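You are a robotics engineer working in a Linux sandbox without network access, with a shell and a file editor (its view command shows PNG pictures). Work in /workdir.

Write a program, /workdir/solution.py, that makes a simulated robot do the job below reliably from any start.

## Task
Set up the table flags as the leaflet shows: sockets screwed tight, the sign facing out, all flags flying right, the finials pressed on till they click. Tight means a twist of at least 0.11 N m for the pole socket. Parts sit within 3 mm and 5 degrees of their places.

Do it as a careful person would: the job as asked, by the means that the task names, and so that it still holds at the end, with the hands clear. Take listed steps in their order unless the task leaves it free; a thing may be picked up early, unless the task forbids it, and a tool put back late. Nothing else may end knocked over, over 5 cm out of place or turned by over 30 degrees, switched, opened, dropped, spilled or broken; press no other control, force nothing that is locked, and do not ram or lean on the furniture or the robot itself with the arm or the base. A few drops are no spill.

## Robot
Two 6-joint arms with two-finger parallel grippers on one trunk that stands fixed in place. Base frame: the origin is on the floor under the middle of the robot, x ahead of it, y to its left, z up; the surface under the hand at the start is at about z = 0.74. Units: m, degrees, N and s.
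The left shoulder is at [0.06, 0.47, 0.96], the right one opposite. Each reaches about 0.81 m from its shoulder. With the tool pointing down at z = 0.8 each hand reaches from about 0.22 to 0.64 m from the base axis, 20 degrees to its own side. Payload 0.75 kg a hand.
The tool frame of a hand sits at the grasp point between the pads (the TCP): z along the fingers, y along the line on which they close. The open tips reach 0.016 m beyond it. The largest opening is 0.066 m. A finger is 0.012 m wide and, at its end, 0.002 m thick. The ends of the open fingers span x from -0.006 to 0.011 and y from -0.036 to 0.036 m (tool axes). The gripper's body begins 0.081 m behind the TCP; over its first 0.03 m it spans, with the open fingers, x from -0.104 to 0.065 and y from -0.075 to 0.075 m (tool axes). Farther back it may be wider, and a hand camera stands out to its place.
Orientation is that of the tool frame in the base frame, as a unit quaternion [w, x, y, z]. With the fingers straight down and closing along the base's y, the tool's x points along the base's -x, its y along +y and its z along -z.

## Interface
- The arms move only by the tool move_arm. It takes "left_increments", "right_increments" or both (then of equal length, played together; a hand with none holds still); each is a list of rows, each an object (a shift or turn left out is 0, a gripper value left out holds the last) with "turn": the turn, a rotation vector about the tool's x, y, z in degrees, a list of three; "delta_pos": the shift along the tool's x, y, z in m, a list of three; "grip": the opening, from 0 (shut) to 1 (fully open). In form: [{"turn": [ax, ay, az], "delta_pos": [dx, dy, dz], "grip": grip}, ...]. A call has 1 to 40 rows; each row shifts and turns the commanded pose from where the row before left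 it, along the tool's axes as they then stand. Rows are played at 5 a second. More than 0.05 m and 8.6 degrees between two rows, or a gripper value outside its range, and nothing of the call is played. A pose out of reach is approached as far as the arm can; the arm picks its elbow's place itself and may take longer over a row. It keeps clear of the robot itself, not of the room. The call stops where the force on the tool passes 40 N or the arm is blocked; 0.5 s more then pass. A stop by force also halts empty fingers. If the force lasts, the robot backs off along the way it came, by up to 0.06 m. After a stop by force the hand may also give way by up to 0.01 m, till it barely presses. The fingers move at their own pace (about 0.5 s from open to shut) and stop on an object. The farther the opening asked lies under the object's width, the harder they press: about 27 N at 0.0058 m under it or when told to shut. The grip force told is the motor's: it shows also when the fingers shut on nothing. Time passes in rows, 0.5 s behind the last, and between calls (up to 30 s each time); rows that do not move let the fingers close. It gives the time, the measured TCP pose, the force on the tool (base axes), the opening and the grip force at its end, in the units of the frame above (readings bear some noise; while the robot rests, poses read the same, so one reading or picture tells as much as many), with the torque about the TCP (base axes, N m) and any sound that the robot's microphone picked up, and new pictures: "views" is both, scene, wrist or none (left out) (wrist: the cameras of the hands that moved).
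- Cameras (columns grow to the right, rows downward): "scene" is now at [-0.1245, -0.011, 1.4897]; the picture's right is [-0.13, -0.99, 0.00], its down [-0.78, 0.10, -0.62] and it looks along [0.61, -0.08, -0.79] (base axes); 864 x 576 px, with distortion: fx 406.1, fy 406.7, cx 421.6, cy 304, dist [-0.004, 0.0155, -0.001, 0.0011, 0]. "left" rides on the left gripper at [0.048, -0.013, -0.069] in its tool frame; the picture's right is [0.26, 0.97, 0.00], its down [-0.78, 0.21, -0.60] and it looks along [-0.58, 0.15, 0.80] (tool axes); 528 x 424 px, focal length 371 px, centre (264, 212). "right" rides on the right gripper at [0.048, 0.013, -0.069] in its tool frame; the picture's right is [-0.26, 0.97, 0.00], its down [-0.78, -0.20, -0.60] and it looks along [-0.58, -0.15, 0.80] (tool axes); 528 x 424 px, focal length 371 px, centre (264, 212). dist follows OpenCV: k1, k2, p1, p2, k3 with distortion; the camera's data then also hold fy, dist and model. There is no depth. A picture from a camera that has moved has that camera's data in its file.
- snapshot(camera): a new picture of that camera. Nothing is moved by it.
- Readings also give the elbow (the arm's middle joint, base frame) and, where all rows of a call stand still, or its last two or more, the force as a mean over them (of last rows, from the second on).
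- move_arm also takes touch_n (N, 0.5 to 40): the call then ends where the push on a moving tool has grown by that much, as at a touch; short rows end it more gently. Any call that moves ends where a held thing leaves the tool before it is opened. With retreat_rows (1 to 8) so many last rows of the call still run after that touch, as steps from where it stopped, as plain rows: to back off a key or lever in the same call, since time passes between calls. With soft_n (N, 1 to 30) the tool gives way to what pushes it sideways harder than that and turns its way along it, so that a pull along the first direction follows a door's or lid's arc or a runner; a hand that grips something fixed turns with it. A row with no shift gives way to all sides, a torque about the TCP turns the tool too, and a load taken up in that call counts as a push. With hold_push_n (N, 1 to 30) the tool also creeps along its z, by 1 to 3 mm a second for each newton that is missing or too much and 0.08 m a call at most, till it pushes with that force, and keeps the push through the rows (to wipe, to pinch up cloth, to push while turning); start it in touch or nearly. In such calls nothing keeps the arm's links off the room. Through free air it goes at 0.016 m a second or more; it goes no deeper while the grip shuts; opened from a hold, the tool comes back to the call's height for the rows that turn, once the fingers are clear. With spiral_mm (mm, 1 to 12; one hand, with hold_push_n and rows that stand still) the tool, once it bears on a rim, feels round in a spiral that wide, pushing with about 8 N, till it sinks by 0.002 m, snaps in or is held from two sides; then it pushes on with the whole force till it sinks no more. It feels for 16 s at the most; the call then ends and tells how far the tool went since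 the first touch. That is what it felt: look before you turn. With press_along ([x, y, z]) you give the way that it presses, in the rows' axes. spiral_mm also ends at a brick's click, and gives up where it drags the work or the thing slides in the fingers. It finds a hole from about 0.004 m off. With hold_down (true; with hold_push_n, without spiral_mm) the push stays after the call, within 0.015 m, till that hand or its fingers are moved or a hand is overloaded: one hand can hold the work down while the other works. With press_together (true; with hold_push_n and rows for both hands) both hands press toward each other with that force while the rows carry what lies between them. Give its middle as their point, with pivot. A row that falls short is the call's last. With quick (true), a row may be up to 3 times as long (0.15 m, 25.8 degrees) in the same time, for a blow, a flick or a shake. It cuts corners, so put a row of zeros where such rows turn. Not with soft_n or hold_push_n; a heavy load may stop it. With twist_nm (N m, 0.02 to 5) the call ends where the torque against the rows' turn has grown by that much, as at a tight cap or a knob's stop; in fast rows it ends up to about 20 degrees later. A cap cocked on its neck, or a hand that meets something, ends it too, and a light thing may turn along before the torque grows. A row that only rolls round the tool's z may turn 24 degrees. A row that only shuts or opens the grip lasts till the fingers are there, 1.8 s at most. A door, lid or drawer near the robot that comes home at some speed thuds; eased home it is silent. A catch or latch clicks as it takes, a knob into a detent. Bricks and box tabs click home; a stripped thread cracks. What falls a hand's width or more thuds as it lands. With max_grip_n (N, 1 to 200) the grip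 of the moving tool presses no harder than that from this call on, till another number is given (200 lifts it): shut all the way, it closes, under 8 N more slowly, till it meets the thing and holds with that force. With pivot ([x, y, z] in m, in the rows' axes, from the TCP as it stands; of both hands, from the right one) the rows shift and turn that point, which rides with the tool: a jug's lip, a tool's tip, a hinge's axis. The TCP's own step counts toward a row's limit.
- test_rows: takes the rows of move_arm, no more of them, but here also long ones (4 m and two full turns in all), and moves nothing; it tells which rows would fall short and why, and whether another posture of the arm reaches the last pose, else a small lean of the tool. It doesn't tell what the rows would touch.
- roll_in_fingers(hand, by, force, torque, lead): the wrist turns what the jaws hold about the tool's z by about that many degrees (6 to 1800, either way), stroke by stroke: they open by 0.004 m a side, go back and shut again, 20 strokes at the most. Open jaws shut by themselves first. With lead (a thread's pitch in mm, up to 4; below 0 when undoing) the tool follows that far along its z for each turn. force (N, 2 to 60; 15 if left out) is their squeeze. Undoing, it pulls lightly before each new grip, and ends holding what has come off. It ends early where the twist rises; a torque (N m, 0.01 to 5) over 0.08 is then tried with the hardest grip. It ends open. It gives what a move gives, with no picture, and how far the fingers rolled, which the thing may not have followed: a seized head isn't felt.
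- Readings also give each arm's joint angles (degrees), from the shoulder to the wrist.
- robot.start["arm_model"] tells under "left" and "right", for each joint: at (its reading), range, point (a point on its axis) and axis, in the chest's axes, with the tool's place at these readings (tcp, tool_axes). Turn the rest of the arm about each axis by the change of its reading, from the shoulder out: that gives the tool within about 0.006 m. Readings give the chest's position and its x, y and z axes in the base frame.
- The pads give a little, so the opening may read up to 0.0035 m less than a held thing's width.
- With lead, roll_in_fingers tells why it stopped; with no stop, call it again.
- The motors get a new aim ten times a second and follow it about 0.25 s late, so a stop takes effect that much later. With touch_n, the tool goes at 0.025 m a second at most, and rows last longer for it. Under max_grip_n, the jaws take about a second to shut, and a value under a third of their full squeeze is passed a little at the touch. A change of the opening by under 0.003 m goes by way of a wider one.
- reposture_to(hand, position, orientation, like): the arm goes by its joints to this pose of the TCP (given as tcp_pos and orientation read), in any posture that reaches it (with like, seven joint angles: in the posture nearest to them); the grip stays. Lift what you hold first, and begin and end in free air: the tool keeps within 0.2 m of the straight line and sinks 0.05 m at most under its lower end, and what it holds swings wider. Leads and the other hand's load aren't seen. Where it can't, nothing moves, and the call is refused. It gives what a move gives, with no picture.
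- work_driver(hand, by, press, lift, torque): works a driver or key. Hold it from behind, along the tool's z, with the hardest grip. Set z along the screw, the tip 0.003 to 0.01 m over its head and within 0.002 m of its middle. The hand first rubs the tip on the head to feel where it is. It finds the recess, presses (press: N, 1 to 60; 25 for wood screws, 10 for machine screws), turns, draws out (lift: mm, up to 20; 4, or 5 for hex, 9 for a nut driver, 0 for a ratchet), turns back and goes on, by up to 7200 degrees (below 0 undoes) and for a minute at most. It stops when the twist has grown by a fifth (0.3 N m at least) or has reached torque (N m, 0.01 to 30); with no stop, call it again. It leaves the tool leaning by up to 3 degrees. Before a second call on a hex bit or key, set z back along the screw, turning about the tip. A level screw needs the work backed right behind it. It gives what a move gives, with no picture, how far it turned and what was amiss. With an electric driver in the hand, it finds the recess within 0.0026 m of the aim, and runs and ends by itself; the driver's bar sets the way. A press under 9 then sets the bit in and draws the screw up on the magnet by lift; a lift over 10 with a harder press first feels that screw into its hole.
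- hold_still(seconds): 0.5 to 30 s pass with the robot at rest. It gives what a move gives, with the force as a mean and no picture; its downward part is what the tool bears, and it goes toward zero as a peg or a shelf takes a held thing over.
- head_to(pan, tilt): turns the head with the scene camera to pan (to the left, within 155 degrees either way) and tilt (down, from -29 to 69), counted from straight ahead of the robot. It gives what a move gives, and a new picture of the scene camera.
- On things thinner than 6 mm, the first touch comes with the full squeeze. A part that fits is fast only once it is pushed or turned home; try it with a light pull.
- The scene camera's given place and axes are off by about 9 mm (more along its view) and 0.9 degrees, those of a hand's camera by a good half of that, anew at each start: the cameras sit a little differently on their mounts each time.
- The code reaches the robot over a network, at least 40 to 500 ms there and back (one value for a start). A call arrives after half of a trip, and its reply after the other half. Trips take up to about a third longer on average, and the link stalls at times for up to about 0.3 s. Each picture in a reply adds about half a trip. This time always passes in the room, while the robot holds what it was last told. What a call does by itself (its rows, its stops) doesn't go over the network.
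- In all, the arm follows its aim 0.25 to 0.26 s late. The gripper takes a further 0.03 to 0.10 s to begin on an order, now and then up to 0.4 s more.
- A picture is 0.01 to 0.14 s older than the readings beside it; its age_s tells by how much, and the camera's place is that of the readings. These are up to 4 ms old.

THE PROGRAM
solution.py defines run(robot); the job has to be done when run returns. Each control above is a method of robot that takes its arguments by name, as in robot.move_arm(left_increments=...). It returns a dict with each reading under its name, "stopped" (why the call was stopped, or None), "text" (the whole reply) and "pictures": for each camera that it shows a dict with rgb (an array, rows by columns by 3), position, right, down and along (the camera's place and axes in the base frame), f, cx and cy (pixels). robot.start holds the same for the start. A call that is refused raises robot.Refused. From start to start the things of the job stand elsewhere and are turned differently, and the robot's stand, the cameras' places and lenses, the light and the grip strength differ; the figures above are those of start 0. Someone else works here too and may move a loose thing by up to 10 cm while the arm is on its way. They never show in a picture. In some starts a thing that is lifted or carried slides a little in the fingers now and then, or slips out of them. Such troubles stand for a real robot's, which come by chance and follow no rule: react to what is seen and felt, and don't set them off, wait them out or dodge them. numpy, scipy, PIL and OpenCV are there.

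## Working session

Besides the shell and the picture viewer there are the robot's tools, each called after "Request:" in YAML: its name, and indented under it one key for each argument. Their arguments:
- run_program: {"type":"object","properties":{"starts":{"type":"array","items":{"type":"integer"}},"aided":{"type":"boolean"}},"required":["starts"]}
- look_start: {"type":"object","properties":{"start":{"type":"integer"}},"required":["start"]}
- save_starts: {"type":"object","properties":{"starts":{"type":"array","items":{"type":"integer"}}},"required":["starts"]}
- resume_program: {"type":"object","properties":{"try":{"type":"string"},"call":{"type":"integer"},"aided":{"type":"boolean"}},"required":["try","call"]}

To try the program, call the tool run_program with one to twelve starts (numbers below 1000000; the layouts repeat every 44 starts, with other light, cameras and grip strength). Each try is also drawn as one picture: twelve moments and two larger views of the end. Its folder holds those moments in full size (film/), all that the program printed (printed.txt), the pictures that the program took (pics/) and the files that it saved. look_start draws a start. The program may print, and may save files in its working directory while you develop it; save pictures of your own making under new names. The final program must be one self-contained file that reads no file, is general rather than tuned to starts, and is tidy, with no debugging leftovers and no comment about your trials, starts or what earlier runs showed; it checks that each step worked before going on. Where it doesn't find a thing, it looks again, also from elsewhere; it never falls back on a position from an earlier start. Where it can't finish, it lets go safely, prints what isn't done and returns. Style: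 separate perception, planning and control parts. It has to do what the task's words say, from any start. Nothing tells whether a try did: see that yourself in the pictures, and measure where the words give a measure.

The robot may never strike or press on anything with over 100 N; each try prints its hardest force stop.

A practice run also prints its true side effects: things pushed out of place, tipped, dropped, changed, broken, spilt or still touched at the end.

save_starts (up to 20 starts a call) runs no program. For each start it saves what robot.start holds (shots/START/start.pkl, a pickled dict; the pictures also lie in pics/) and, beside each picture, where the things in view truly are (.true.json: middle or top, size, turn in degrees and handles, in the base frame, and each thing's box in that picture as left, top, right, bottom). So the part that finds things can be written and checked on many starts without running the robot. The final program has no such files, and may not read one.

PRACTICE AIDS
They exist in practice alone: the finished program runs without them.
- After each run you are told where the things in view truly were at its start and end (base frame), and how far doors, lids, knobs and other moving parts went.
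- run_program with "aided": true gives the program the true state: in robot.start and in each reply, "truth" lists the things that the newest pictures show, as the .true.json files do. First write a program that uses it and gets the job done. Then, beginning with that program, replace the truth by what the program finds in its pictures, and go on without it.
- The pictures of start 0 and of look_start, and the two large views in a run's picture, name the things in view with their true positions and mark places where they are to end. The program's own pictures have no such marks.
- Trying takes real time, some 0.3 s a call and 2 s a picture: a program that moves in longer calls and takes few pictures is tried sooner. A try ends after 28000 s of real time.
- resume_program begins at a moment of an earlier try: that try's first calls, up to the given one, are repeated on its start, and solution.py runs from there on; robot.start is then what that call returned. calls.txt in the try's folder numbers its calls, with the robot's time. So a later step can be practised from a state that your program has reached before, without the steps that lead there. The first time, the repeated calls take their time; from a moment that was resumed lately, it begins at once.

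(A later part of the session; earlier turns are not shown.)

```bash
cd /workdir && cat dev/p3_planning.py dev/p3z_grasps.py
```

```text
# ======================================================================================
# Planning
# ======================================================================================

JOINT_LOW = np.array([-170, -95, 20, -165, -100, -168]) * DEG
JOINT_HIGH = np.array([170, 67, 165, 165, 120, 168]) * DEG
JOINT_SLACK = np.array([0.28, 0.60, 0.43, 0.06, 0.06, 0.06]) * DEG
JOINT_STIFFNESS = np.array([50, 265, 227, 10, 37, 10.0])
UPPER_ARM, FOREARM, HAND_LENGTH = np.array([0.0596, 0, 0.3]), 0.3, 0.1997


def grip_axes(heading, lean):
    """Tool axes for fingers that close level and lean from straight down toward the heading."""
    return turn_z(heading) @ turn_y(-lean) @ np.diag([-1.0, 1.0, -1.0])


class Linkage:
    """The nominal kinematics of one arm in the robot's base frame."""

    def __init__(self, side):
        self.sign = -1 if side == 'left' else 1
        self.shoulder = np.array([0.06, -0.47 * self.sign, 0.96])

    def chain(self, q):
        """The tool's pose, a point on each joint's axis, and these axes."""
        waist = turn_z(self.sign * q[0])
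        fore = waist @ turn_y(q[1] + q[2])
        rolled = fore @ turn_z(self.sign * q[3])
        tool = rolled @ turn_y(q[4]) @ turn_z(self.sign * q[5])
        elbow = self.shoulder + waist @ turn_y(q[1]) @ UPPER_ARM
        wrist = elbow + FOREARM * fore[:, 2]
        points = np.array([self.shoulder, self.shoulder, elbow, wrist, wrist, wrist])
        axes = np.array([self.sign * UP, waist[:, 1], waist[:, 1], self.sign * fore[:, 2], rolled[:, 1],
                         self.sign * tool[:, 2]])
        return pose(wrist + HAND_LENGTH * tool[:, 2], tool), points, axes

    def tool(self, q):
        return self.chain(q)[0]

    def jacobian(self, q, point=(0, 0, 0)):
        """The shift of a point on the tool and the tool's turn, in base axes, for each joint's turn."""
        tool, points, axes = self.chain(q)
        return np.r_[np.cross(axes, carry(tool, point) - points).T, axes.T]

    def levers(self, q):
        """Roughly, how hard the arm's weight turns each joint."""
        tool, points, axes = self.chain(q)
        middle = points[3] + 0.1 * tool[:3, 2]
        return np.cross(middle - points, -UP)[:, None].dot(axes.T)[np.arange(6), 0, np.arange(6)] / [1, .5, .3, .1, .1, 1]

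    def joints(self, tool):
        """Joint angles for a tool pose, or None where the wrist is out of reach."""
        wrist = tool[:3, 3] - HAND_LENGTH * tool[:3, 2] - self.shoulder
        upper, crook = np.linalg.norm(UPPER_ARM), np.arctan2(UPPER_ARM[0], UPPER_ARM[2])
        cosine = (wrist @ wrist - upper ** 2 - FOREARM ** 2) / (2 * upper * FOREARM)
        if abs(cosine) > 1:
            return None
        bend, waist = np.arccos(cosine), np.arctan2(wrist[1], wrist[0])
        rise = (np.arctan2(np.hypot(wrist[0], wrist[1]), wrist[2])
                - np.arctan2(FOREARM * np.sin(bend), upper + FOREARM * cosine))
        rest = (turn_z(waist) @ turn_y(rise + bend)).T @ tool[:3, :3]
        return np.array([self.sign * waist, rise - crook, bend + crook, self.sign * np.arctan2(rest[1, 2], rest[0, 2]),
                         np.arccos(np.clip(rest[2, 2], -1, 1)), self.sign * np.arctan2(rest[2, 1], -rest[2, 0])])


class Calibration:
    """Learns from the hand's pictures where the tool truly is for given joint readings.

    A Kalman filter over the base's place, the joints' zeros, their sag and play, and a
    remainder that holds only near the posture of the last picture.
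    """
    BASE, ZERO, SAG, PLAY, REST = (slice(k, k + 6) for k in range(0, 30, 6))
    REST_SPREAD = spread(1.0, 0.35)
    PICTURE_SPREAD = spread(0.35, 0.15)

    def __init__(self, linkage, base):
        self.linkage, self.base = linkage, base
        self.state = np.zeros(30)
        deviations = np.r_[[0.010] * 3, [0.006, 0.006, 0.012], np.array([1.2, 1.2, 1.5, 2.5, 2.5, 2.5]) * DEG,
                           np.array([0, 0.5, 0.5, 0.5, 0.5, 0]) * DEG, np.array([0.1, 0.1, 0.1, 0.3, 0.3, 0.3]) * DEG]
        self.covariance = np.diag(np.r_[deviations ** 2, np.diag(self.REST_SPREAD)])
        self.anchor = np.zeros(6)

    def _nearness(self, q):
        return np.exp(-0.5 * np.sum(((q - self.anchor) / ([0.3] * 3 + [0.7] * 3)) ** 2))

    def _bend(self, state, q, drift):
        return state[self.ZERO] + state[self.SAG] * self.linkage.levers(q) + state[self.PLAY] * drift

    def true_tool(self, q, drift, state=None):
        state = self.state if state is None else state
        return (from_twist(state[self.BASE]) @ self.base @ self.linkage.tool(q + self._bend(state, q, drift))
                @ from_twist(state[self.REST] * self._nearness(q)))

    def joints(self, tool, drift=0.0):
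        """The joint readings at which the tool truly has this pose, or None."""
        goal = inverse(from_twist(self.state[self.BASE]) @ self.base) @ tool
        q = self.linkage.joints(goal)
        for _ in range(2):
            if q is None:
                return None
            true = self.linkage.joints(goal @ from_twist(-self.state[self.REST] * self._nearness(q)))
            q = None if true is None else true - self._bend(self.state, q, drift)
        return q

    def predict(self, q, drift):
        """Moves the remainder to this posture; gives the tool's pose and its covariance."""
        fade = np.ones(30)
        fade[self.REST] = self._nearness(q)
        self.state *= fade
        self.covariance *= np.outer(fade, fade)
        self.covariance[self.REST, self.REST] += (1 - fade[-1] ** 2) * self.REST_SPREAD
        self.anchor = q
        tool = self.true_tool(q, drift)
        self.effect = np.array([to_twist(inverse(tool) @ self.true_tool(q, drift, self.state + 1e-5 * axis))
                                for axis in np.eye(30)]).T / 1e-5
        return tool, self.effect @ self.covariance @ self.effect.T + self.PICTURE_SPREAD

    def loosen(self):
        """Allows for the plinth having crept, since all places are reckoned from it."""
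        self.covariance[self.BASE, self.BASE] += spread(np.array([2.0, 2.0, 0]), np.array([0, 0, 0.5]))

    def correct(self, error, before, after):
        """Takes in that a picture moved the predicted pose by error and shrank its covariance."""
        gain = self.covariance @ self.effect.T @ np.linalg.inv(before)
        self.state += gain @ error
        self.covariance -= gain @ (before - after) @ gain.T


def between(start, goal, count):
    """Poses on the straight way from start to goal, without the start."""
    swing = Rotation.from_matrix(goal[:3, :3] @ start[:3, :3].T).as_rotvec()
    return [pose(start[:3, 3] + share * (goal[:3, 3] - start[:3, 3]), turn(share * swing) @ start[:3, :3])
            for share in np.arange(1, count + 1) / count]


def gap(a, b):
    """Distance and angle between two poses."""
    twist = to_twist(inverse(a) @ b)
    return np.linalg.norm(twist[:3]), np.linalg.norm(twist[3:])


def hand_beads(opening):
    finger = FINGER_BEADS + [0, opening / 2, 0, 0]
    return np.r_[finger, finger * [1, -1, 1, 1], BODY_BEADS]


def strain(q):
    """Grows near the arm's full stretch, the wrist's dead point and the joints' ends."""
    beyond = np.array([(55 * DEG - q[2]) / 20, (30 * DEG - q[4]) / 15, (q[4] - 95 * DEG) / 20, (abs(q[3]) - 90 * DEG) / 50,
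                       (abs(q[5]) - 120 * DEG) / 35, (q[2] - 145 * DEG) / 15]) / DEG
    return np.sum(np.maximum(beyond, 0) ** 2) + 0.05 * (q[3] ** 2 + q[5] ** 2)


def crowding(clearance):
    return np.inf if clearance < 0.001 else 3 * max(0, 1 - clearance / 0.012) ** 2


class Space:
    """Tells which postures and ways are free for one arm, with its hand and load as given."""

    def __init__(self, calibration, moving, obstacles):
        self.calibration, self.moving, self.obstacles = calibration, moving, obstacles

    def posture(self, tool):
        """Joint readings for a tool pose, or None if it is out of range or near the wrist's dead point."""
        q = self.calibration.joints(tool)
        if q is None or (q < JOINT_LOW).any() or (q > JOINT_HIGH).any() or q[4] < 10 * DEG:
            return None
        return q

    def spheres(self, q):
        tool = self.calibration.true_tool(q, 0.0)
        nominal, joints, _ = self.calibration.linkage.chain(q)
        elbow, wrist = carry(tool @ inverse(nominal), joints[2:4])
        return np.r_[carry_beads(tool, self.moving), np.c_[np.linspace(wrist, elbow, 7), np.full(7, 0.035)]]

    def clearance(self, q):
        spheres = self.spheres(q)
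        centres, radii = spheres[:, :3], spheres[:, 3:]
        beyond = np.maximum(FURNITURE[:, 0] - centres[:, None], centres[:, None] - FURNITURE[:, 1])
        to_boxes = np.linalg.norm(np.maximum(beyond, 0), axis=-1) + np.minimum(beyond.max(-1), 0)
        to_beads = cdist(centres, self.obstacles[:, :3]) - self.obstacles[:, 3]
        return min((to_boxes - radii).min(), (to_beads - radii).min())

    def easiest(self, choices, dislike=lambda run: 0.0, keep=0.0):
        """Of several runs of tool poses, the one with the most ease and room beyond keep: (cost, run)."""
        rated = []
        for run in choices:
            postures = list(takewhile(lambda q: q is not None, map(self.posture, run)))
            if len(postures) == len(run):
                rated.append((max(map(strain, postures)) + dislike(run), postures, run))
        best = np.inf, None
        for cost, postures, run in sorted(rated, key=lambda entry: entry[0]):
            if cost < best[0]:
                cost += crowding(min(map(self.clearance, postures)) - keep)
                best = min(best, (cost, run), key=lambda entry: entry[0])
        return best

    def steps(self, start, goal, length, angle):
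        """Evenly spaced postures from start to goal, without the start."""
        linkage = self.calibration.linkage
        sweep = [linkage.tool(q) for q in np.linspace(start, goal, 7)]
        shift, swing = 6 * np.max([gap(a, b) for a, b in zip(sweep, sweep[1:])], axis=0)
        count = int(max(shift / length, swing / angle, np.abs(goal - start).max() / (1.5 * angle))) + 1
        return list(np.linspace(start, goal, count + 1)[1:])

    def route(self, start, goal, margin=0.02):
        """Postures to pass on the way from start to goal, the goal included, or None."""
        ends = [(self.calibration.true_tool(q, 0.0), self.clearance(q)) for q in (start, goal)]
        known = {}

        def free(a, b):
            key = (a.tobytes(), b.tobytes())
            if key not in known:
                known[key] = all(self.clearance(q) > needed(q) for q in self.steps(a, b, 0.012, 5 * DEG))
            return known[key]

        def needed(q):
            place = self.calibration.true_tool(q, 0.0)[:3, 3]
            return min([margin] + [0.7 * room - 0.001 + 0.1 * np.linalg.norm(place - tool[:3, 3]) for tool, room in ends])

        def lifted(tool):
            back = unit((carry(self.calibration.base, self.calibration.linkage.shoulder) - tool[:3, 3]) * [1, 1, 0])
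            offsets = [rise * UP + pull * back for rise in (0, 0.05, 0.1, 0.17, 0.25) for pull in (0, 0.07, 0.15)]
            postures = [self.posture(shifted(tool, offset)) for offset in offsets[1:]]
            return [[]] + [[q] for q in postures if q is not None]

        ways = [[start] + a + b + [goal] for a in lifted(ends[0][0]) for b in lifted(ends[1][0])]
        for way in sorted(ways, key=lambda way: len(way) * 0.1 + np.abs(np.diff(way, axis=0))[:, :3].sum()):
            if all(free(a, b) for a, b in zip(way, way[1:])):
                return way[1:]
        return None


ROUND = ('socket', 'finial', 'pole')
PAD = np.array([0.003, 0.0, 0.006])
STAND_OFF = 0.045
OPENING = {'socket': 0.040, 'finial': 0.036, 'pole': 0.030, 'flag': 0.034, 'sign': 0.024}


@dataclass(eq=False)
class Grasp:
    """A way to hold a part: the part's pose in the tool's frame, and how much it is disliked."""
    in_hand: np.ndarray
    cost: float


def grasp(height, lean, cost=0.0, heading=0, aside=0):
    """The pads meet at this height on the part; lengths in mm, angles in degrees and in the part's axes."""
    axes = grip_axes(heading * DEG, lean * DEG)
    return Grasp(inverse(pose(np.array([0, aside, height]) * MM - axes @ PAD, axes)), cost)


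FITTING_GRASPS = {
    'socket': [grasp(29, lean, (lean / 50) ** 2) for lean in (0, 10, 20, 30, 40, 50, 60, 70)],
    'finial': [grasp(20.4, lean, ((lean - 35) / 40) ** 2) for lean in (10, 20, 30, 40, 50, 60, 70, 80, 90)],
    'pole': [grasp(52, lean, ((lean - 50) / 30) ** 2) for lean in (50, 60, 70)],
    'flag': ([grasp(height, lean, ((lean - 50) / 40) ** 2 + (off / 60) ** 4, -90 + off)
              for height, lean in ((35, 50), (35, 60), (45, 70), (52, 80)) for off in range(-50, 51, 10)]
             + [grasp(60, lean, 0.5, 90) for lean in (10, 20, 30)]),
    'sign': [grasp(24, lean, (lean / 50) ** 2 + (aside / 50) ** 2, 90 * side, -aside * side)
             for lean in (0, 15, 30, 45) for side in (1, -1) for aside in (0, 20, 40)],
}
PASSING_GRASPS = dict(FITTING_GRASPS,
                      pole=[grasp(height, lean, ((lean - 50) / 40) ** 2) for height in (125, 150) for lean in (30, 45, 60, 75, 90)],
                      flag=[grasp(60, lean, 0.0, 90) for lean in (0, 10, 20, 30)])


def tool_poses(kind, where, in_hand, spin=False):
    """The tool's poses, with the fingers closing level, that hold a part at this pose."""
    spins = np.arange(0, 360, 10) * DEG if spin or kind in ROUND else [0.0]
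    tools = [where @ pose(rotation=turn_z(angle)) @ inverse(in_hand) for angle in spins]
    return [tool for tool in tools if abs(tool[2, 1]) < 0.09]


def backed(tool, distance=STAND_OFF):
    return tool @ pose([0, 0, -distance])


def visit(space, kind, where, rise, in_hand, spin=False):
    """The easiest way to take or leave a part that goes straight up by rise: (cost, tool pose)."""
    cost, run = space.easiest([tool, backed(tool), shifted(tool, rise * UP)]
                              for tool in tool_poses(kind, where, in_hand, spin))
    return cost, run and run[0]


def viewpoint(space, mount, spot, across=None):
    """A tool pose whose camera has a clear sight of a spot, if possible at right angles to across."""
    def aimed(heading, lean, distance):
        axes = grip_axes(heading * DEG, lean * DEG)
        ray = axes @ mount[:3, :3] @ unit([0, -0.12, 1])
        return [pose(spot - distance * ray - axes @ mount[:3, 3], axes)]

    def dislike(run):
        line = carry(run[0], mount[:3, 3]) - spot
        distance, ray = np.linalg.norm(line), unit(line)
        sight = spot + np.arange(0.03, distance, 0.008)[:, None] * ray
        blocked = (cdist(sight, space.obstacles[:, :3]) - space.obstacles[:, 3]).min() < 0.005
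        skew = 0.0 if across is None else ray @ unit(across * [1, 1, 0])
        return 5 * blocked + 6 * skew ** 2 + 4 * (ray[2] - 0.3) ** 2 + ((distance - 0.13) / 0.12) ** 2

    choices = (aimed(*entry) for entry in product(range(-100, 101, 10), (10, 25, 40, 55), (0.14, 0.18, 0.23, 0.29)))
    run = space.easiest(choices, dislike, keep=0.012)[1]
    return run and run[0]
```

```bash
cd /workdir && cat dev/p4_control.py dev/p5_skills.py
```

```text
# ======================================================================================
# Control
# ======================================================================================

class Setback(Exception):
    """A step did not work out; the job may try it again."""


class Servo:
    """Moves one soft arm by joint angles, allowing for the friction that holds each joint back."""

    def __init__(self, robot, side):
        self.robot, self.side, self.linkage = robot, side, Linkage(side)
        self.read(robot.start)
        self.command, self.drift = self.q, np.zeros(6)
        self.bands = np.array([-JOINT_SLACK, JOINT_SLACK])

    def read(self, reply):
        self.reply = reply
        w, x, y, z = reply[self.side + '_orientation']
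        self.told = pose(reply[self.side + '_tcp_pos'], Rotation.from_quat([x, y, z, w]).as_matrix())
        angles = np.delete(reply[self.side + '_joint angles'], 2) * DEG
        miss = self.told[:3, 3] - self.linkage.tool(angles)[:3, 3]
        self.q = angles + np.linalg.lstsq(self.linkage.jacobian(angles)[:3], miss, rcond=0.05)[0]
        self.opening = reply[self.side + '_opening']
        self.force = np.array(reply[self.side + '_ft_force'])

    def rows_to(self, aims):
        """The rows that take the command through these joint aims."""
        rows, last = [], self.linkage.tool(self.command)
        for aim in map(self.linkage.tool, aims):
            shift, swing = gap(last, aim)
            for now in between(last, aim, int(max(shift / 0.048, swing / (8.4 * DEG))) + 1):
                step = to_twist(inverse(last) @ now)
                rows.append({'delta_pos': step[:3].tolist(), 'turn': (step[3:] / DEG).tolist()})
                last = now
        return rows

    def play(self, aims=(), opening=None, **options):
        """Sets the opening, if one is given, then goes through the aims. False if the robot stopped it."""
        rows = [] if opening is None else [{'grip': float(np.clip(opening / FULL_OPENING, 0, 1))}]
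        rows = rows + self.rows_to(aims) or [{}]
        before = self.q
        self.command = aims[-1] if len(aims) else self.command
        for first in range(0, len(rows), 40):
            self.read(self.robot.move_arm(**{self.side + '_increments': rows[first:first + 40]}, **options))
            if 'now the measured one' in self.reply['text']:
                self.command = self.q
            if self.reply['stopped']:
                break
        self.drift = np.clip(self.drift + (self.q - before) / (0.4 * DEG), -1, 1)
        return not self.reply['stopped']

    def follow(self, path, bend=0.0, free=True, **options):
        """Goes through joint readings. bend is what a push takes; in free air the friction is learned."""
        lead, way = np.clip(self.command - self.q, *self.bands), np.zeros(6)
        aims, last = [], self.q
        for q in path:
            way = np.where(np.abs(q - last) > 0.01 * DEG, np.sign(q - last), way)
            lead = np.select([way < 0, way > 0], self.bands, lead)
            aims.append(q + lead + bend)
            last = q
        if not self.play(aims, **options):
            return False
        if free:
            short = np.clip(last - self.q, -0.5 * DEG, 0.5 * DEG) * (way != 0)
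            self.bands += short * np.where([way < 0, way > 0], [0.6] * 3 + [0.35] * 3, 0.35)
            middle, half = self.bands.mean(0), np.diff(self.bands, axis=0)[0] / 2
            self.bands = middle + np.outer([-1, 1], np.clip(half, 0.6 * JOINT_SLACK, 1.6 * JOINT_SLACK))
        return True


class Hand(Servo):
    """One arm with its gripper and camera. It takes and gives true poses."""

    def __init__(self, robot, side, base, parts):
        super().__init__(robot, side)
        self.calibration, self.parts = Calibration(self.linkage, base), parts
        self.mount = inverse(self.told) @ View(robot.start['pictures'][side]).told
        self.other, self.load, self.in_hand = None, None, None

    @property
    def tool(self):
        return self.calibration.true_tool(self.q, self.drift)

    @property
    def held(self):
        return self.tool @ self.in_hand

    def play(self, aims=(), opening=None, **options):
        done = super().play(aims, opening, **options)
        if self.load:
            self.load.pose = self.held
        return done

    def spheres(self, tool=None):
        """The room that this arm takes, now or with the tool at a given pose."""
        q = self.q if tool is None else self.calibration.joints(tool)
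        return Space(self.calibration, hand_beads(self.opening), None).spheres(q)

    def space(self, opening=None, ignore=(), loaded=False, also=()):
        """The free space for this hand, bare or with its load."""
        moving = hand_beads(self.opening if opening is None else opening)
        if loaded and self.load:
            moving = np.r_[moving, carry_beads(self.in_hand, BEADS[self.load.kind])]
        obstacles = [carry_beads(part.pose, BEADS[part.kind]) for part in self.parts
                     if part is not self.load and part not in ignore]
        if self.other not in ignore:
            obstacles.append(self.other.spheres())
        return Space(self.calibration, moving, np.concatenate([FIXED_BEADS, *obstacles, *also]))

    # ---- moving ----

    def postures(self, tools):
        """Joint readings for a run of tool poses."""
        path, drift, last = [], self.drift, self.q
        for tool in tools:
            q = self.calibration.joints(tool, drift)
            if q is None or np.abs(q - last).max() > 40 * DEG:
                raise Setback(f'the {self.side} arm cannot follow a straight way')
            drift = np.clip(drift + (q - last) / (0.4 * DEG), -1, 1)
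            path.append(q)
            last = q
        return path

    def slide(self, goal, step=0.012, **options):
        """Moves the tool on a straight line."""
        shift, swing = gap(self.tool, goal)
        count = int(max(shift / step, swing / (6 * DEG))) + 1
        return self.follow(self.postures(between(self.tool, goal, count)), **options)

    def nudge(self, goal, point, push=0.0, **options):
        """One small move that puts a point of the tool over its place, and may push it down.

        The big joints stick and land coarsely, so small errors are left to the wrist.
        """
        tool, effect = self.tool, self.linkage.jacobian(self.q, point)
        error = np.r_[carry(goal, point) - carry(tool, point), to_twist(goal @ inverse(tool))[3:]]
        care = 1 / np.array([0.25 * MM, 0.25 * MM, 1.5 * MM, 0.7 * DEG, 0.7 * DEG, 0.7 * DEG])
        used = np.ones(6, bool)
        for _ in range(2):
            rows = effect * used * care[:, None]
            step = np.linalg.solve(rows.T @ rows + np.eye(6) / (4 * DEG) ** 2, rows.T @ (error * care))
            used = np.abs(step) >= np.array([0.15, 0.18, 0.22, 0, 0, 0]) * DEG
        count = int(np.linalg.norm(error[:3]) / 0.004) + 1
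        path = list(np.linspace(self.q, self.q + step, count + 1)[1:])
        return self.follow(path, bend=-push * effect[2] / JOINT_STIFFNESS, **options)

    def settle(self, goal, point=PAD, tolerance=0.001, rounds=4):
        """Corrects the tool's pose till a point that rides with it is over its place."""
        for _ in range(rounds):
            miss = carry(goal, point) - carry(self.tool, point)
            if np.hypot(*miss[:2]) < tolerance and abs(miss[2]) < 0.002 and gap(self.tool, goal)[1] < 1.5 * DEG:
                return
            self.nudge(goal, point)

    def travel(self, goal, opening=None):
        """Goes round whatever is in the way to a pose in free air."""
        space = self.space(max(self.opening, opening or 0), loaded=True)
        target = space.posture(goal)
        way = None if target is None else space.route(self.q, target) or space.route(self.q, target, margin=0.006)
        if way is None:
            raise Setback(f'the {self.side} hand has no free way')
        for q in way:
            if not self.follow(space.steps(self.q, q, 0.03, 7.5 * DEG), opening=opening):
                raise Setback(f'the {self.side} hand was stopped on its way: {self.reply["stopped"]}')
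            opening = None

    def grip(self, opening, force=200):
        self.play(opening=opening, max_grip_n=force)

    # ---- looking ----

    def finger_solids(self):
        return fingers(self.opening) + fingers(self.opening, KNUCKLE)

    def picture(self):
        """A picture from the hand at rest, with the fingers of both hands as its covers."""
        self.play(views='wrist')
        view = View(self.reply['pictures'][self.side])
        view.pose = self.tool @ self.mount
        view.covers = ([solid.at(inverse(self.mount)) for solid in self.finger_solids()]
                       + [solid.at(inverse(view.pose) @ self.other.tool) for solid in self.other.finger_solids()])
        return view

    def find_mount(self):
        """Measures the camera's place on the hand from the fingers in its pictures."""
        sights = []
        for opening in (0.046, FULL_OPENING):
            self.grip(opening)
            view = self.picture()
            view.covers = []
            sights.insert(0, Sight(view, [[finger] for finger in fingers(self.opening)], inverse(self.mount)))
        fit = fit_pose(sights, np.eye(4), seen_from(self.mount, spread(np.array([3.5, 3.5, 6]), 0.35)), tries=6)
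        if fit.support > 0.45:
            self.mount = inverse(fit.pose) @ self.mount
        return fit

    def landmarks(self, with_board):
        groups = [PLINTH, SLOT_RIM] + [part.solids() for part in self.parts if part.fitted and part.kind == 'socket']
        groups += [[STUD[0].at(pose(stud))] for stud in STUDS
                   if not any(np.linalg.norm(part.foot - stud) < 0.03 for part in self.parts)]
        return groups + ([BOARD] + [[solid] for solid in WOODWORK] if with_board else [])

    def look(self, with_board=False):
        """Takes a picture, and measures in it how the load sits and where the hand is by the plinth."""
        view = self.picture()
        if self.load:
            doubt = seen_from(inverse(self.in_hand) @ pose(PAD), spread(np.array([2, 0.8, 2]), np.array([1.5, 3, 1.5])))
            view.load_fit = fit_pose([Sight(view, [SHAPES[self.load.kind]], inverse(self.mount))], self.in_hand, doubt)
            if view.load_fit.good:
                self.in_hand = view.load_fit.pose
            view.covers += [solid.at(inverse(self.mount) @ self.in_hand) for solid in SHAPES[self.load.kind]]
        tool, view.doubt = self.calibration.predict(self.q, self.drift)
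        view.fit = fit_pose([Sight(view, self.landmarks(with_board), inverse(self.mount))], inverse(tool),
                            seen_from(tool, view.doubt))
        if view.fit.support > 0.45 and view.fit.points > 40:
            before, view.doubt = view.doubt, seen_from(inverse(tool), view.fit.covariance)
            self.calibration.correct(to_twist(inverse(tool) @ inverse(view.fit.pose)), before, view.doubt)
        view.pose = self.tool @ self.mount
        if self.load:
            self.load.pose = self.held
        return view

    def find(self, view, kind, guess, doubt):
        """Fits a part near a guessed pose in one of this hand's pictures."""
        doubt = doubt + seen_from(inverse(guess) @ self.tool, view.doubt)
        return fit_pose([Sight(view, [SHAPES[kind]], inverse(view.pose))], guess, doubt)


WIDTH = {'socket': 0.0184, 'finial': 0.0166, 'pole': 0.008, 'flag': 0.014, 'sign': 0.004}


def take(hand, part, hold, rise, giver=None):
    """Grips a part as planned and lifts it by rise."""
    space = hand.space(OPENING[part.kind], ignore=[part])
    tool = visit(space, part.kind, part.pose, rise, hold.in_hand)[1]
    if tool is None:
        raise Setback(f'the {hand.side} hand cannot reach the {part.kind}')
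    on_part, where = inverse(part.pose) @ tool, part.pose
    hand.travel(backed(tool), OPENING[part.kind])
    for distance, doubt in ((0.018, 4.0), (0.0, 1.0)):
        fit = hand.find(hand.look(), part.kind, where, spread(np.array([doubt, doubt, 1]), 0.3))
        if not fit.good:
            raise Setback(f'the {part.kind} is not where it was')
        where = fit.pose
        hand.slide(backed(where @ on_part, distance))
    hand.settle(where @ on_part)
    hand.grip(0)
    if abs(hand.opening - WIDTH[part.kind]) > 0.0035:
        raise Setback(f'the fingers missed the {part.kind}')
    hand.load, hand.in_hand = part, inverse(hand.tool) @ where
    if giver:
        let_go(giver)
    if rise:
        hand.slide(shifted(where @ on_part, rise * UP), step=0.006)
    hand.look()


def let_go(hand):
    """Opens the fingers and draws them back."""
    part, hand.load = hand.load, None
    hand.grip(OPENING[part.kind])
    hand.slide(backed(hand.tool))


def aligned(hand, where):
    """The tool's pose that has the load at this pose; a round part keeps its own heading."""
    held = hand.held
    if hand.load.kind in ROUND:
        where = pose(where[:3, 3], turn_between(held[:3, 2], where[:3, 2]) @ held[:3, :3])
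    return where @ inverse(hand.in_hand)


class Aim:
    """Where a hand must take its load's foot to meet a mouth, as pictures of both have shown it."""

    def __init__(self, hand, mouth):
        self.hand, self.pose, self.doubt = hand, mouth, spread(2.5, 0.8)

    def refresh(self, held, target):
        """Takes in the fits of the load and of the part that bears the mouth, both from one picture."""
        load, bearer = held.pose, target.pose
        mouth = pose(carry(bearer, [0, 0, target.height]), turn_between(UP, bearer[:3, 2]))
        believed = self.hand.held
        seen = self.pose @ inverse(mouth) @ load
        frame = inverse(pose(load[:3, 3]))
        noise = (seen_from(frame @ load, held.covariance) + seen_from(frame @ bearer, target.covariance)
                 + spread(0.15, 0.3))
        error = np.r_[believed[:3, 3] - seen[:3, 3], np.cross(seen[:3, 2], believed[:3, 2])]
        self.doubt += spread(0.5, 0.2)
        gain = self.doubt @ np.linalg.inv(self.doubt + noise)
        step = gain @ error
        self.pose = pose(self.pose[:3, 3] + step[:3], turn(step[3:] * [1, 1, 0]) @ self.pose[:3, :3])
        self.doubt -= gain @ self.doubt
        return step

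    def by_holder(self, target):
        view = self.hand.look()
        fit = self.hand.find(view, target.kind, target.pose, spread(np.array([1.5, 1.5, 0.5]), 0.5))
        if fit.good and view.load_fit.good:
            fit.height = HEIGHT[target.kind]
            return self.refresh(replace(view.load_fit, pose=self.hand.held), fit)

    def by_watcher(self, target):
        watcher, load = self.hand.other, self.hand.load
        view = watcher.look()
        covers = view.covers
        view.covers = covers + [solid.at(inverse(view.pose)) for solid in load.solids()]
        fit = watcher.find(view, target.kind, target.pose, spread(np.array([1.5, 1.5, 0.5]), 0.5))
        if not fit.good:
            return None
        fit.height, view.covers = HEIGHT[target.kind], covers
        mouth = pose(carry(fit.pose, [0, 0, fit.height]), turn_between(UP, fit.pose[:3, 2]))
        held = watcher.find(view, load.kind, mouth @ inverse(self.pose) @ self.hand.held, spread(2.0, 1.0))
        if held.good:
            return self.refresh(held, fit)


def sink(hand, mouth, depth, force):
    """Lowers the load into a mouth till it stops under a push of force. Gives how deep it went."""
    foot, push = hand.in_hand[:3, 3], 0.0
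    level = aligned(hand, mouth)
    for _ in range(40):
        reached = mouth[2, 3] - hand.held[2, 3]
        stride = 0.004 if reached < 0.005 else max(0.004, min(0.025, depth - reached - 0.002))
        hand.nudge(shifted(level, -(reached + stride) * UP), foot, push, free=reached + stride < -0.002)
        gained = mouth[2, 3] - hand.held[2, 3] - reached
        log('      sink', push, mm(hand.held[:3, 3] - mouth[:3, 3]), hand.force)
        if gained < 0.001 and push >= force or reached + gained > depth + 0.006:
            break
        push = min(push + force / 2, force) if gained < 0.001 else max(push - force / 2, 0) if gained > 0.003 else push
    reached = mouth[2, 3] - hand.held[2, 3]
    hand.follow([hand.q], free=False)
    return reached
```

```bash
cd /workdir && cat dev/devtools.py dev/xbase.py dev/x4.py dev/x5.py off.py
```

```text
# ---------------- development only ----------------
import os, pickle, time
np.set_printoptions(precision=4, suppress=True, linewidth=200)
_LOGF = None
def log(*a):
    global _LOGF
    if _LOGF is None: _LOGF = open('dev.txt', 'w')
    print(*a, file=_LOGF, flush=True)
def mm(v): return (np.asarray(v) * 1000).round(1)
def dg(v): return (np.asarray(v) / DEG).round(1)
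_N = [0]
_TIMES = open('times.txt', 'w')
def show(view, items=(), name=''):
    im = cv2.resize(view.rgb, None, fx=2, fy=2, interpolation=cv2.INTER_CUBIC)
    for groups, M, col in items:
        for g in groups:
            for _, pts, _ in view.outline(g, M, 4):
                for u in view.pixels(pts): cv2.circle(im, (int(u[0] * 2 + 1), int(u[1] * 2 + 1)), 1, col, -1)
    _N[0] += 1
    os.makedirs('dbg', exist_ok=True)
    if view.size[0] < 600: im = im[::-1, ::-1].copy()
    cv2.putText(im, f'{_N[0]} {name}', (10, 30), 0, 1, (255, 255, 0), 2)
    cv2.imwrite(f'dbg/{_N[0]:03d}_{name}.jpg', im[..., ::-1], [cv2.IMWRITE_JPEG_QUALITY, 88])
def extra(r):
    return ' | '.join(l for l in r['text'].split('\n') if l and not l.startswith(('time_s', 'left_', 'right_', 'chest', 'head pan', 'left joints allow', 'right joints allow', 'pictures')))
class Spy:
    def __init__(self, robot): self._r = robot; self.calls = 0; self.last = robot.start; self.B = None
    def __getattr__(self, n):
        f = getattr(self._r, n)
        if not callable(f) or isinstance(f, type): return f
        def g(**k):
            t0 = time.time(); r = f(**k); self.calls += 1; print(self.calls, n, '%.2f' % (time.time() - t0), '%.1f' % (r.get('time_s', 0) - self.last.get('time_s', 0)), len(r.get('pictures') or {}), '%.1f' % time.process_time(), file=_TIMES, flush=True); self.last = r if 'time_s' in r else self.last
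            if 'truth' in r and r.get('pictures'): self.truth = r['truth']
            e = extra(r)
            if e: log(f'   [call {self.calls} t={r.get("time_s")}] {e[:300]}')
            return r
        return g
NAMES = {'pole socket': 'socket', 'ball finial': 'finial', 'flag pole': 'pole', 'welcome sign': 'sign', 'teal flag': 'flag', 'orange flag': 'flag', 'purple flag': 'flag'}
def truth_near(spy, kind, p):
    c = [t for t in getattr(spy, 'truth', []) if NAMES.get(t['name']) == kind]
    if not c: return None
    t = min(c, key=lambda t: np.linalg.norm(np.array(t['centre']) - spy.B - p))
    return "%s %d %d" % (mm(np.array(t["centre"]) - spy.B).astype(int), t["yaw"], t["tilt"])
def checkpoint(name, robot, *things):
    hands = [t for t in things if isinstance(t, Hand)]
    keep = [(h.robot, h.reply) for h in hands]
    for h in hands: h.robot = h.reply = None
    import copyreg, io
    class P(pickle.Pickler):
        def persistent_id(self, o): return o.__name__ if isinstance(o, type) and o.__name__ in globals() and o.__module__ == Hand.__module__ else None
    with open(f'ck_{name}.pkl', 'wb') as f: P(f).dump((robot.calls, robot.B, things))
    for h, k in zip(hands, keep): h.robot, h.reply = k
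    log('CHECKPOINT', name, 'call', robot.calls)
def restore(path, robot):
    class U(pickle.Unpickler):
        def persistent_load(self, n): return globals()[n]
    calls, B, things = U(open('/workdir/runs/' + path, 'rb')).load()
    robot = Spy(robot); robot.calls = calls; robot.B = B
    for h in things:
        if isinstance(h, Hand): h.robot = robot; h.read(robot.start)
    return (robot,) + tuple(things)
_look = Hand.look
def look(h, with_board=False):
    t0 = h.tool; v = _look(h, with_board); e = to_twist(inverse(t0) @ h.tool)
    s = f'{h.side[0]} look {_N[0] + 1} c{h.robot.calls} sup {v.fit.support:.2f}/{v.fit.points} inn {mm(e[:3])} {dg(np.linalg.norm(e[3:]))}'
    items = [(h.landmarks(with_board), inverse(v.pose), (255, 0, 0))]
    cov = v.covers
    if h.load:
        f = v.load_fit; c = centre(h.load)
        s += f' held {f.support:.2f}/{f.points} pad {mm(carry(inverse(h.in_hand), PAD))} c {mm(c)} tilt {dg(angle_between(h.load.axis, UP))} T {truth_near(h.robot, h.load.kind, c)}'
        v.covers = cov[:8]
        items.append(([SHAPES[h.load.kind]], inverse(h.mount) @ h.in_hand, (0, 255, 0)))
    log(s); show(v, items, h.load.kind if h.load else ''); v.covers = cov; v.items = items
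    return v
Hand.look = look
_find = Hand.find
def find(h, v, kind, guess, doubt):
    f = _find(h, v, kind, guess, doubt); p = Part(kind, f.pose); c = centre(p)
    log(f'    find {kind} {f.support:.2f}/{f.points} moved {mm(f.pose[:3, 3] - guess[:3, 3])} c {mm(c)} tilt {dg(angle_between(p.axis, UP))} T {truth_near(h.robot, kind, c)}')
    _N[0] -= 1; cov = v.covers; v.covers = cov[:8]
    v.items = v.items + [([SHAPES[kind]], inverse(v.pose) @ f.pose, (0, 255, 255))]
    show(v, v.items, h.load.kind if h.load else ''); v.covers = cov
    return f
Hand.find = find
def centre(p): return carry(p.pose, [0, -0.0525 if p.kind == 'flag' else 0, HEIGHT[p.kind] / 2])
def setup(robot):
    robot = Spy(robot)
    T = robot.start['truth']
    B = robot.B = np.array([t for t in T if t['name'] == 'flag board'][0]['centre']) * [1, 1, 0]
    parts = []
    for t in T:
        k = NAMES.get(t['name'])
        if k:
            p = np.array(t['centre']) - B; p[2] = t['foot_top_z'][0]
            if k == 'flag': p[1] = -0.265
            parts.append(Part(k, pose(p), t['name'].split()[0]))
    L, R = (Hand(robot, s, pose(-B), parts) for s in ('left', 'right'))
    L.other, R.other = R, L
    for h in (L, R):
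        h.home = pose(np.array([0.30, -0.40 * h.linkage.sign, 1.08]) - B, grip_axes(h.linkage.sign * 0.3, 0))
        h.travel(h.home)
        f = h.find_mount(); log(h.side, 'mount', f.support)
    for h in (L, R):
        S = STUDS[0 if h is L else 2]
        for lean, d, dh in ((15, .13, 0), (30, .08, .5 * h.linkage.sign)):
            sp = h.space()
            c, run = sp.easiest([pose(S + [-back, -h.linkage.sign * back, d], grip_axes(heading(h, S) + dh, lean * DEG))] for back in (0.03, 0.06, 0.1))
            h.travel(run[0]); h.look(True)
        h.travel(h.home)
    return robot, parts, L, R
def heading(h, p):
    d = p - carry(h.calibration.base, h.linkage.shoulder); return np.arctan2(d[1], d[0])
def refind(h, part):
    h.load = None; h.grip(0.04); h.slide(backed(h.tool)); h.travel(h.home); h.robot.snapshot(camera='scene')
    c = [np.array(t['centre']) - h.robot.B for t in h.robot.truth if NAMES.get(t['name']) == part.kind]
    c = max(c, key=lambda c: min(np.linalg.norm((c - centre(p))[:2]) for p in h.parts)); log('MOVED to', c)
    part.pose = pose([c[0], c[1], c[2] - HEIGHT[part.kind] / 2])
def xtake(h, part, hold, rise, giver=None):
    for k in range(3):
        try: return take(h, part, hold, rise, giver)
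        except Setback as e:
            log('SETBACK', e)
            if part.kind not in ('socket', 'finial') or k == 2: raise
            refind(h, part)
def about(centre, angle): return pose(centre) @ pose(rotation=turn_z(angle)) @ pose(-np.asarray(centre))
def choose(hands, part, rise0, where, rise1, ignore=()):
    best = (np.inf,)
    for h in hands:
        sp = h.space(OPENING[part.kind], ignore=[part, h.other, *ignore])
        for k, g in enumerate(FITTING_GRASPS[part.kind]):
            c = visit(sp, part.kind, part.pose, rise0, g.in_hand)[0] + visit(sp, part.kind, where, rise1, g.in_hand)[0] + g.cost
            if c < best[0]: best = (c, h, g, k)
    log('choose', part.kind, best[0], best[1].side, best[3])
    return best[1:3]
def hover(h, where, rise, ignore=()):
    tool = visit(h.space(OPENING[h.load.kind], ignore=ignore), h.load.kind, where, rise, h.in_hand)[1]
    h.travel(shifted(tool, rise * UP)); return tool
def line_up(h, where, rounds=3):
    for k in range(rounds):
        h.look(); goal = aligned(h, where)
        miss = where[:3, 3] - h.load.foot
        log('    miss', mm(miss), dg(gap(goal, h.tool)[1]))
        if np.linalg.norm(miss * [1, 1, .3]) < 0.0008 and gap(goal, h.tool)[1] < 1.5 * DEG: break
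        h.settle(goal, h.in_hand[:3, 3], 0.0006, 5)
def mate(h, target, depth, force, gap_=0.004):
    mouth = pose(target.top); w = h.other
    seated = hover(h, shifted(mouth, -depth * UP), depth + 0.012, ignore=[target, w])
    aim = Aim(h, mouth)
    s = aim.by_holder(target); log('    holder step', None if s is None else (mm(s[:3]), dg(s[3:])))
    vp = viewpoint(w.space(FULL_OPENING, also=[h.spheres(seated)]), w.mount, target.top, h.tool[:3, 2])
    w.travel(vp, FULL_OPENING)
    for k in range(4):
        n = h.robot.calls
        h.settle(aligned(h, shifted(aim.pose, gap_ * UP)), h.in_hand[:3, 3], 0.0006, 6)
        log('    settled', h.robot.calls - n, mm(h.held[:3, 3] - aim.pose[:3, 3]))
        if k == 0: s = aim.by_holder(target); log('    holder step', None if s is None else (mm(s[:3]), dg(s[3:])))
        s = aim.by_watcher(target); log('    watcher step', None if s is None else (mm(s[:3]), dg(s[3:])), 'sd', mm(np.sqrt(np.diag(aim.doubt))[:3]))
        if np.hypot(*(h.held - aim.pose)[:2, 3]) < 0.0007: break
    d = sink(h, aim.pose, depth, force); log('    depth', mm(d))
    v = w.look(); w.find(v, h.load.kind, h.held, spread(2, 1))
    return d
def strokes(h, part):
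    sp = h.space(0.028, ignore=[part]); best = None
    for lean in (0, 10, 20, 30, 40, 50):
        g = grasp(28, lean); hd0 = heading(h, part.foot) / DEG
        ok = []
        for d in range(-80, 81, 5):
            t = pose(part.foot, turn_z((hd0 + d) * DEG)) @ inverse(g.in_hand)
            ok.append(sp.easiest([[t]])[0] < 2.5)
        a = b = 16
        if not ok[16]: continue
        while a > 0 and ok[a - 1]: a -= 1
        while b < 32 and ok[b + 1]: b += 1
        log('   lean', lean, (a - 16) * 5, (b - 16) * 5)
        if best is None or b - a > best[0] + 1: best = (b - a, g, hd0, (a - 16) * 5, (b - 16) * 5)
    return best[1:]
def screw(h, part, S):
    part.pose = pose(S + 0.003 * UP)
    g, hd0, lo, hi = strokes(h, part)
    at = lambda d: pose(part.foot, turn_z((hd0 + d) * DEG)) @ inverse(g.in_hand)
    def ang():
        y = h.tool[:3, 1]; return (np.arctan2(-y[0], y[1]) / DEG - hd0 + 180) % 360 - 180
    def sweep(b, step, **o):
        a = ang(); return h.follow(h.postures([at(x) for x in np.linspace(a, b, int(abs(b - a) / step) + 2)[1:]]), **o)
    h.grip(0.030); h.slide(at(ang())); sweep(0, 7); h.look()
    total = 0; seated = 0
    for k in range(30):
        a, b, step, tw = (hi, lo, 6, 0.08) if not seated else (15, -15, 2, 0.11)
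        h.grip(0.028); sweep(a, 7.5); h.settle(at(a), PAD, tolerance=0.0012, rounds=3)
        h.grip(0)
        ok = sweep(b, step, twist_nm=tw, views='wrist')
        total += a - ang()
        pl = [t for t in h.robot.truth if t['name'] == 'flag plinth']
        log('stroke', k, ok, 'total %.0f' % total, mm((at(ang()) - h.tool)[:3, 3]), h.reply[h.side + '_ft_torque'][2], truth_near(h.robot, 'socket', S), pl and (mm(pl[0]['centre'] - h.robot.B)[:2], pl[0]['yaw']))
        part.pose = pose(S + max(0.003 - total / 360000, 0) * UP)
        if total > 1040 or (not ok and total > 900) or seated: seated += 1
        if seated > 4: break
    h.grip(0.035); h.slide(backed(h.tool)); part.fitted = True; h.look()
def run(robot):
    robot, parts, L, R = setup(robot)
    checkpoint('setup', robot, parts, L, R)
    for S in STUDS[:2]:
        part = min([p for p in parts if p.kind == 'socket' and not p.fitted], key=lambda p: p.foot[1])
        h, g = choose([L], part, 0.03, pose(S + 0.003 * UP), 0.025)
        xtake(h, part, g, 0.03)
        hover(h, pose(S + 0.003 * UP), 0.025)
        goal = line_up(h, pose(S + 0.014 * UP))
        h.slide(shifted(goal, -0.014 * UP), step=0.003); h.look(); log('on stud', mm(part.foot - S))
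        h.load = None
        checkpoint('on%d' % (S[1] * 1000), robot, parts, L, R)
        screw(h, part, S)
        checkpoint('tight%d' % (S[1] * 1000), robot, parts, L, R)
def run(robot):
    robot, parts, L, R = restore('016_start6/ck_tight0.pkl', robot)
    for h in (L, R): h.calibration.loosen(); h.command = h.q + h.lead; h.bands = np.array([-JOINT_SLACK, JOINT_SLACK])
    L.look(); L.travel(L.home)
    sign = [p for p in parts if p.kind == 'sign'][0]
    h, g = choose([L, R], sign, 0.03, pose(SLOT), 0.03)
    xtake(h, sign, g, 0.03)
    hover(h, pose(SLOT), 0.025)
    line_up(h, pose(SLOT + 0.011 * UP))
    log('depth', sink(h, pose(SLOT + 0.007 * UP), 0.007, 4)); h.look()
    let_go(h); sign.pose = h.find(h.look(), 'sign', sign.pose, spread(2, 2)).pose; sign.fitted = True
    h.travel(h.home)
    checkpoint('sign', robot, parts, L, R)
    for S in STUDS[:2]:
        pole = min([p for p in parts if p.kind == 'pole' and not p.fitted], key=lambda p: p.foot[1])
        sock = min([p for p in parts if p.kind == 'socket'], key=lambda p: np.linalg.norm(p.foot - S)); sock.pose = pose(S)
        h, g = choose([L], pole, 0.04, pose(S + 0.012 * UP), 0.045)
        xtake(h, pole, g, 0.04)
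        d = mate(h, sock, 0.03, 4)
        if d < 0.015: return
        let_go(h); R.find(R.look(), 'pole', pole.pose, spread(2, 1)); pole.fitted = True; pole.pose = pose(S + (0.042 - d) * UP)
        R.travel(R.home)
        checkpoint('pole%d' % (S[1] * 1000), robot, parts, L, R)
    L.travel(L.home)
    checkpoint('poles', robot, parts, L, R); log(dg(L.bands), dg(R.bands))
from lib import *
import pickle, json
np.set_printoptions(precision=3, suppress=True, linewidth=200)
NAMES = {'pole socket': 'socket', 'ball finial': 'finial', 'flag pole': 'pole', 'welcome sign': 'sign', 'teal flag': 'flag', 'orange flag': 'flag', 'purple flag': 'flag'}
class FR: pass
def load(n):
    r = FR(); r.start = pickle.load(open(f'/workdir/shots/{n}/start.pkl','rb'))
    T = json.load(open(f'/workdir/shots/{n}/pics/000_scene.true.json'))['things']
    B = np.array([t for t in T if t['name'] == 'flag board'][0]['centre']) * [1, 1, 0]
    parts = []
    for t in T:
        k = NAMES.get(t['name'])
        if k:
            p = np.array(t['centre']) - B; p[2] = t['foot_top_z'][0]
            if k == 'flag': p[1] = -0.265
            parts.append(Part(k, pose(p), t['name'].split()[0]))
    L, R = (Hand(r, s, pose(-B), parts) for s in ('left', 'right'))
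    L.other, R.other = R, L
    return r, B, parts, L, R, T
def heading(h, p):
    d = p - carry(h.calibration.base, h.linkage.shoulder); return np.arctan2(d[1], d[0])
```

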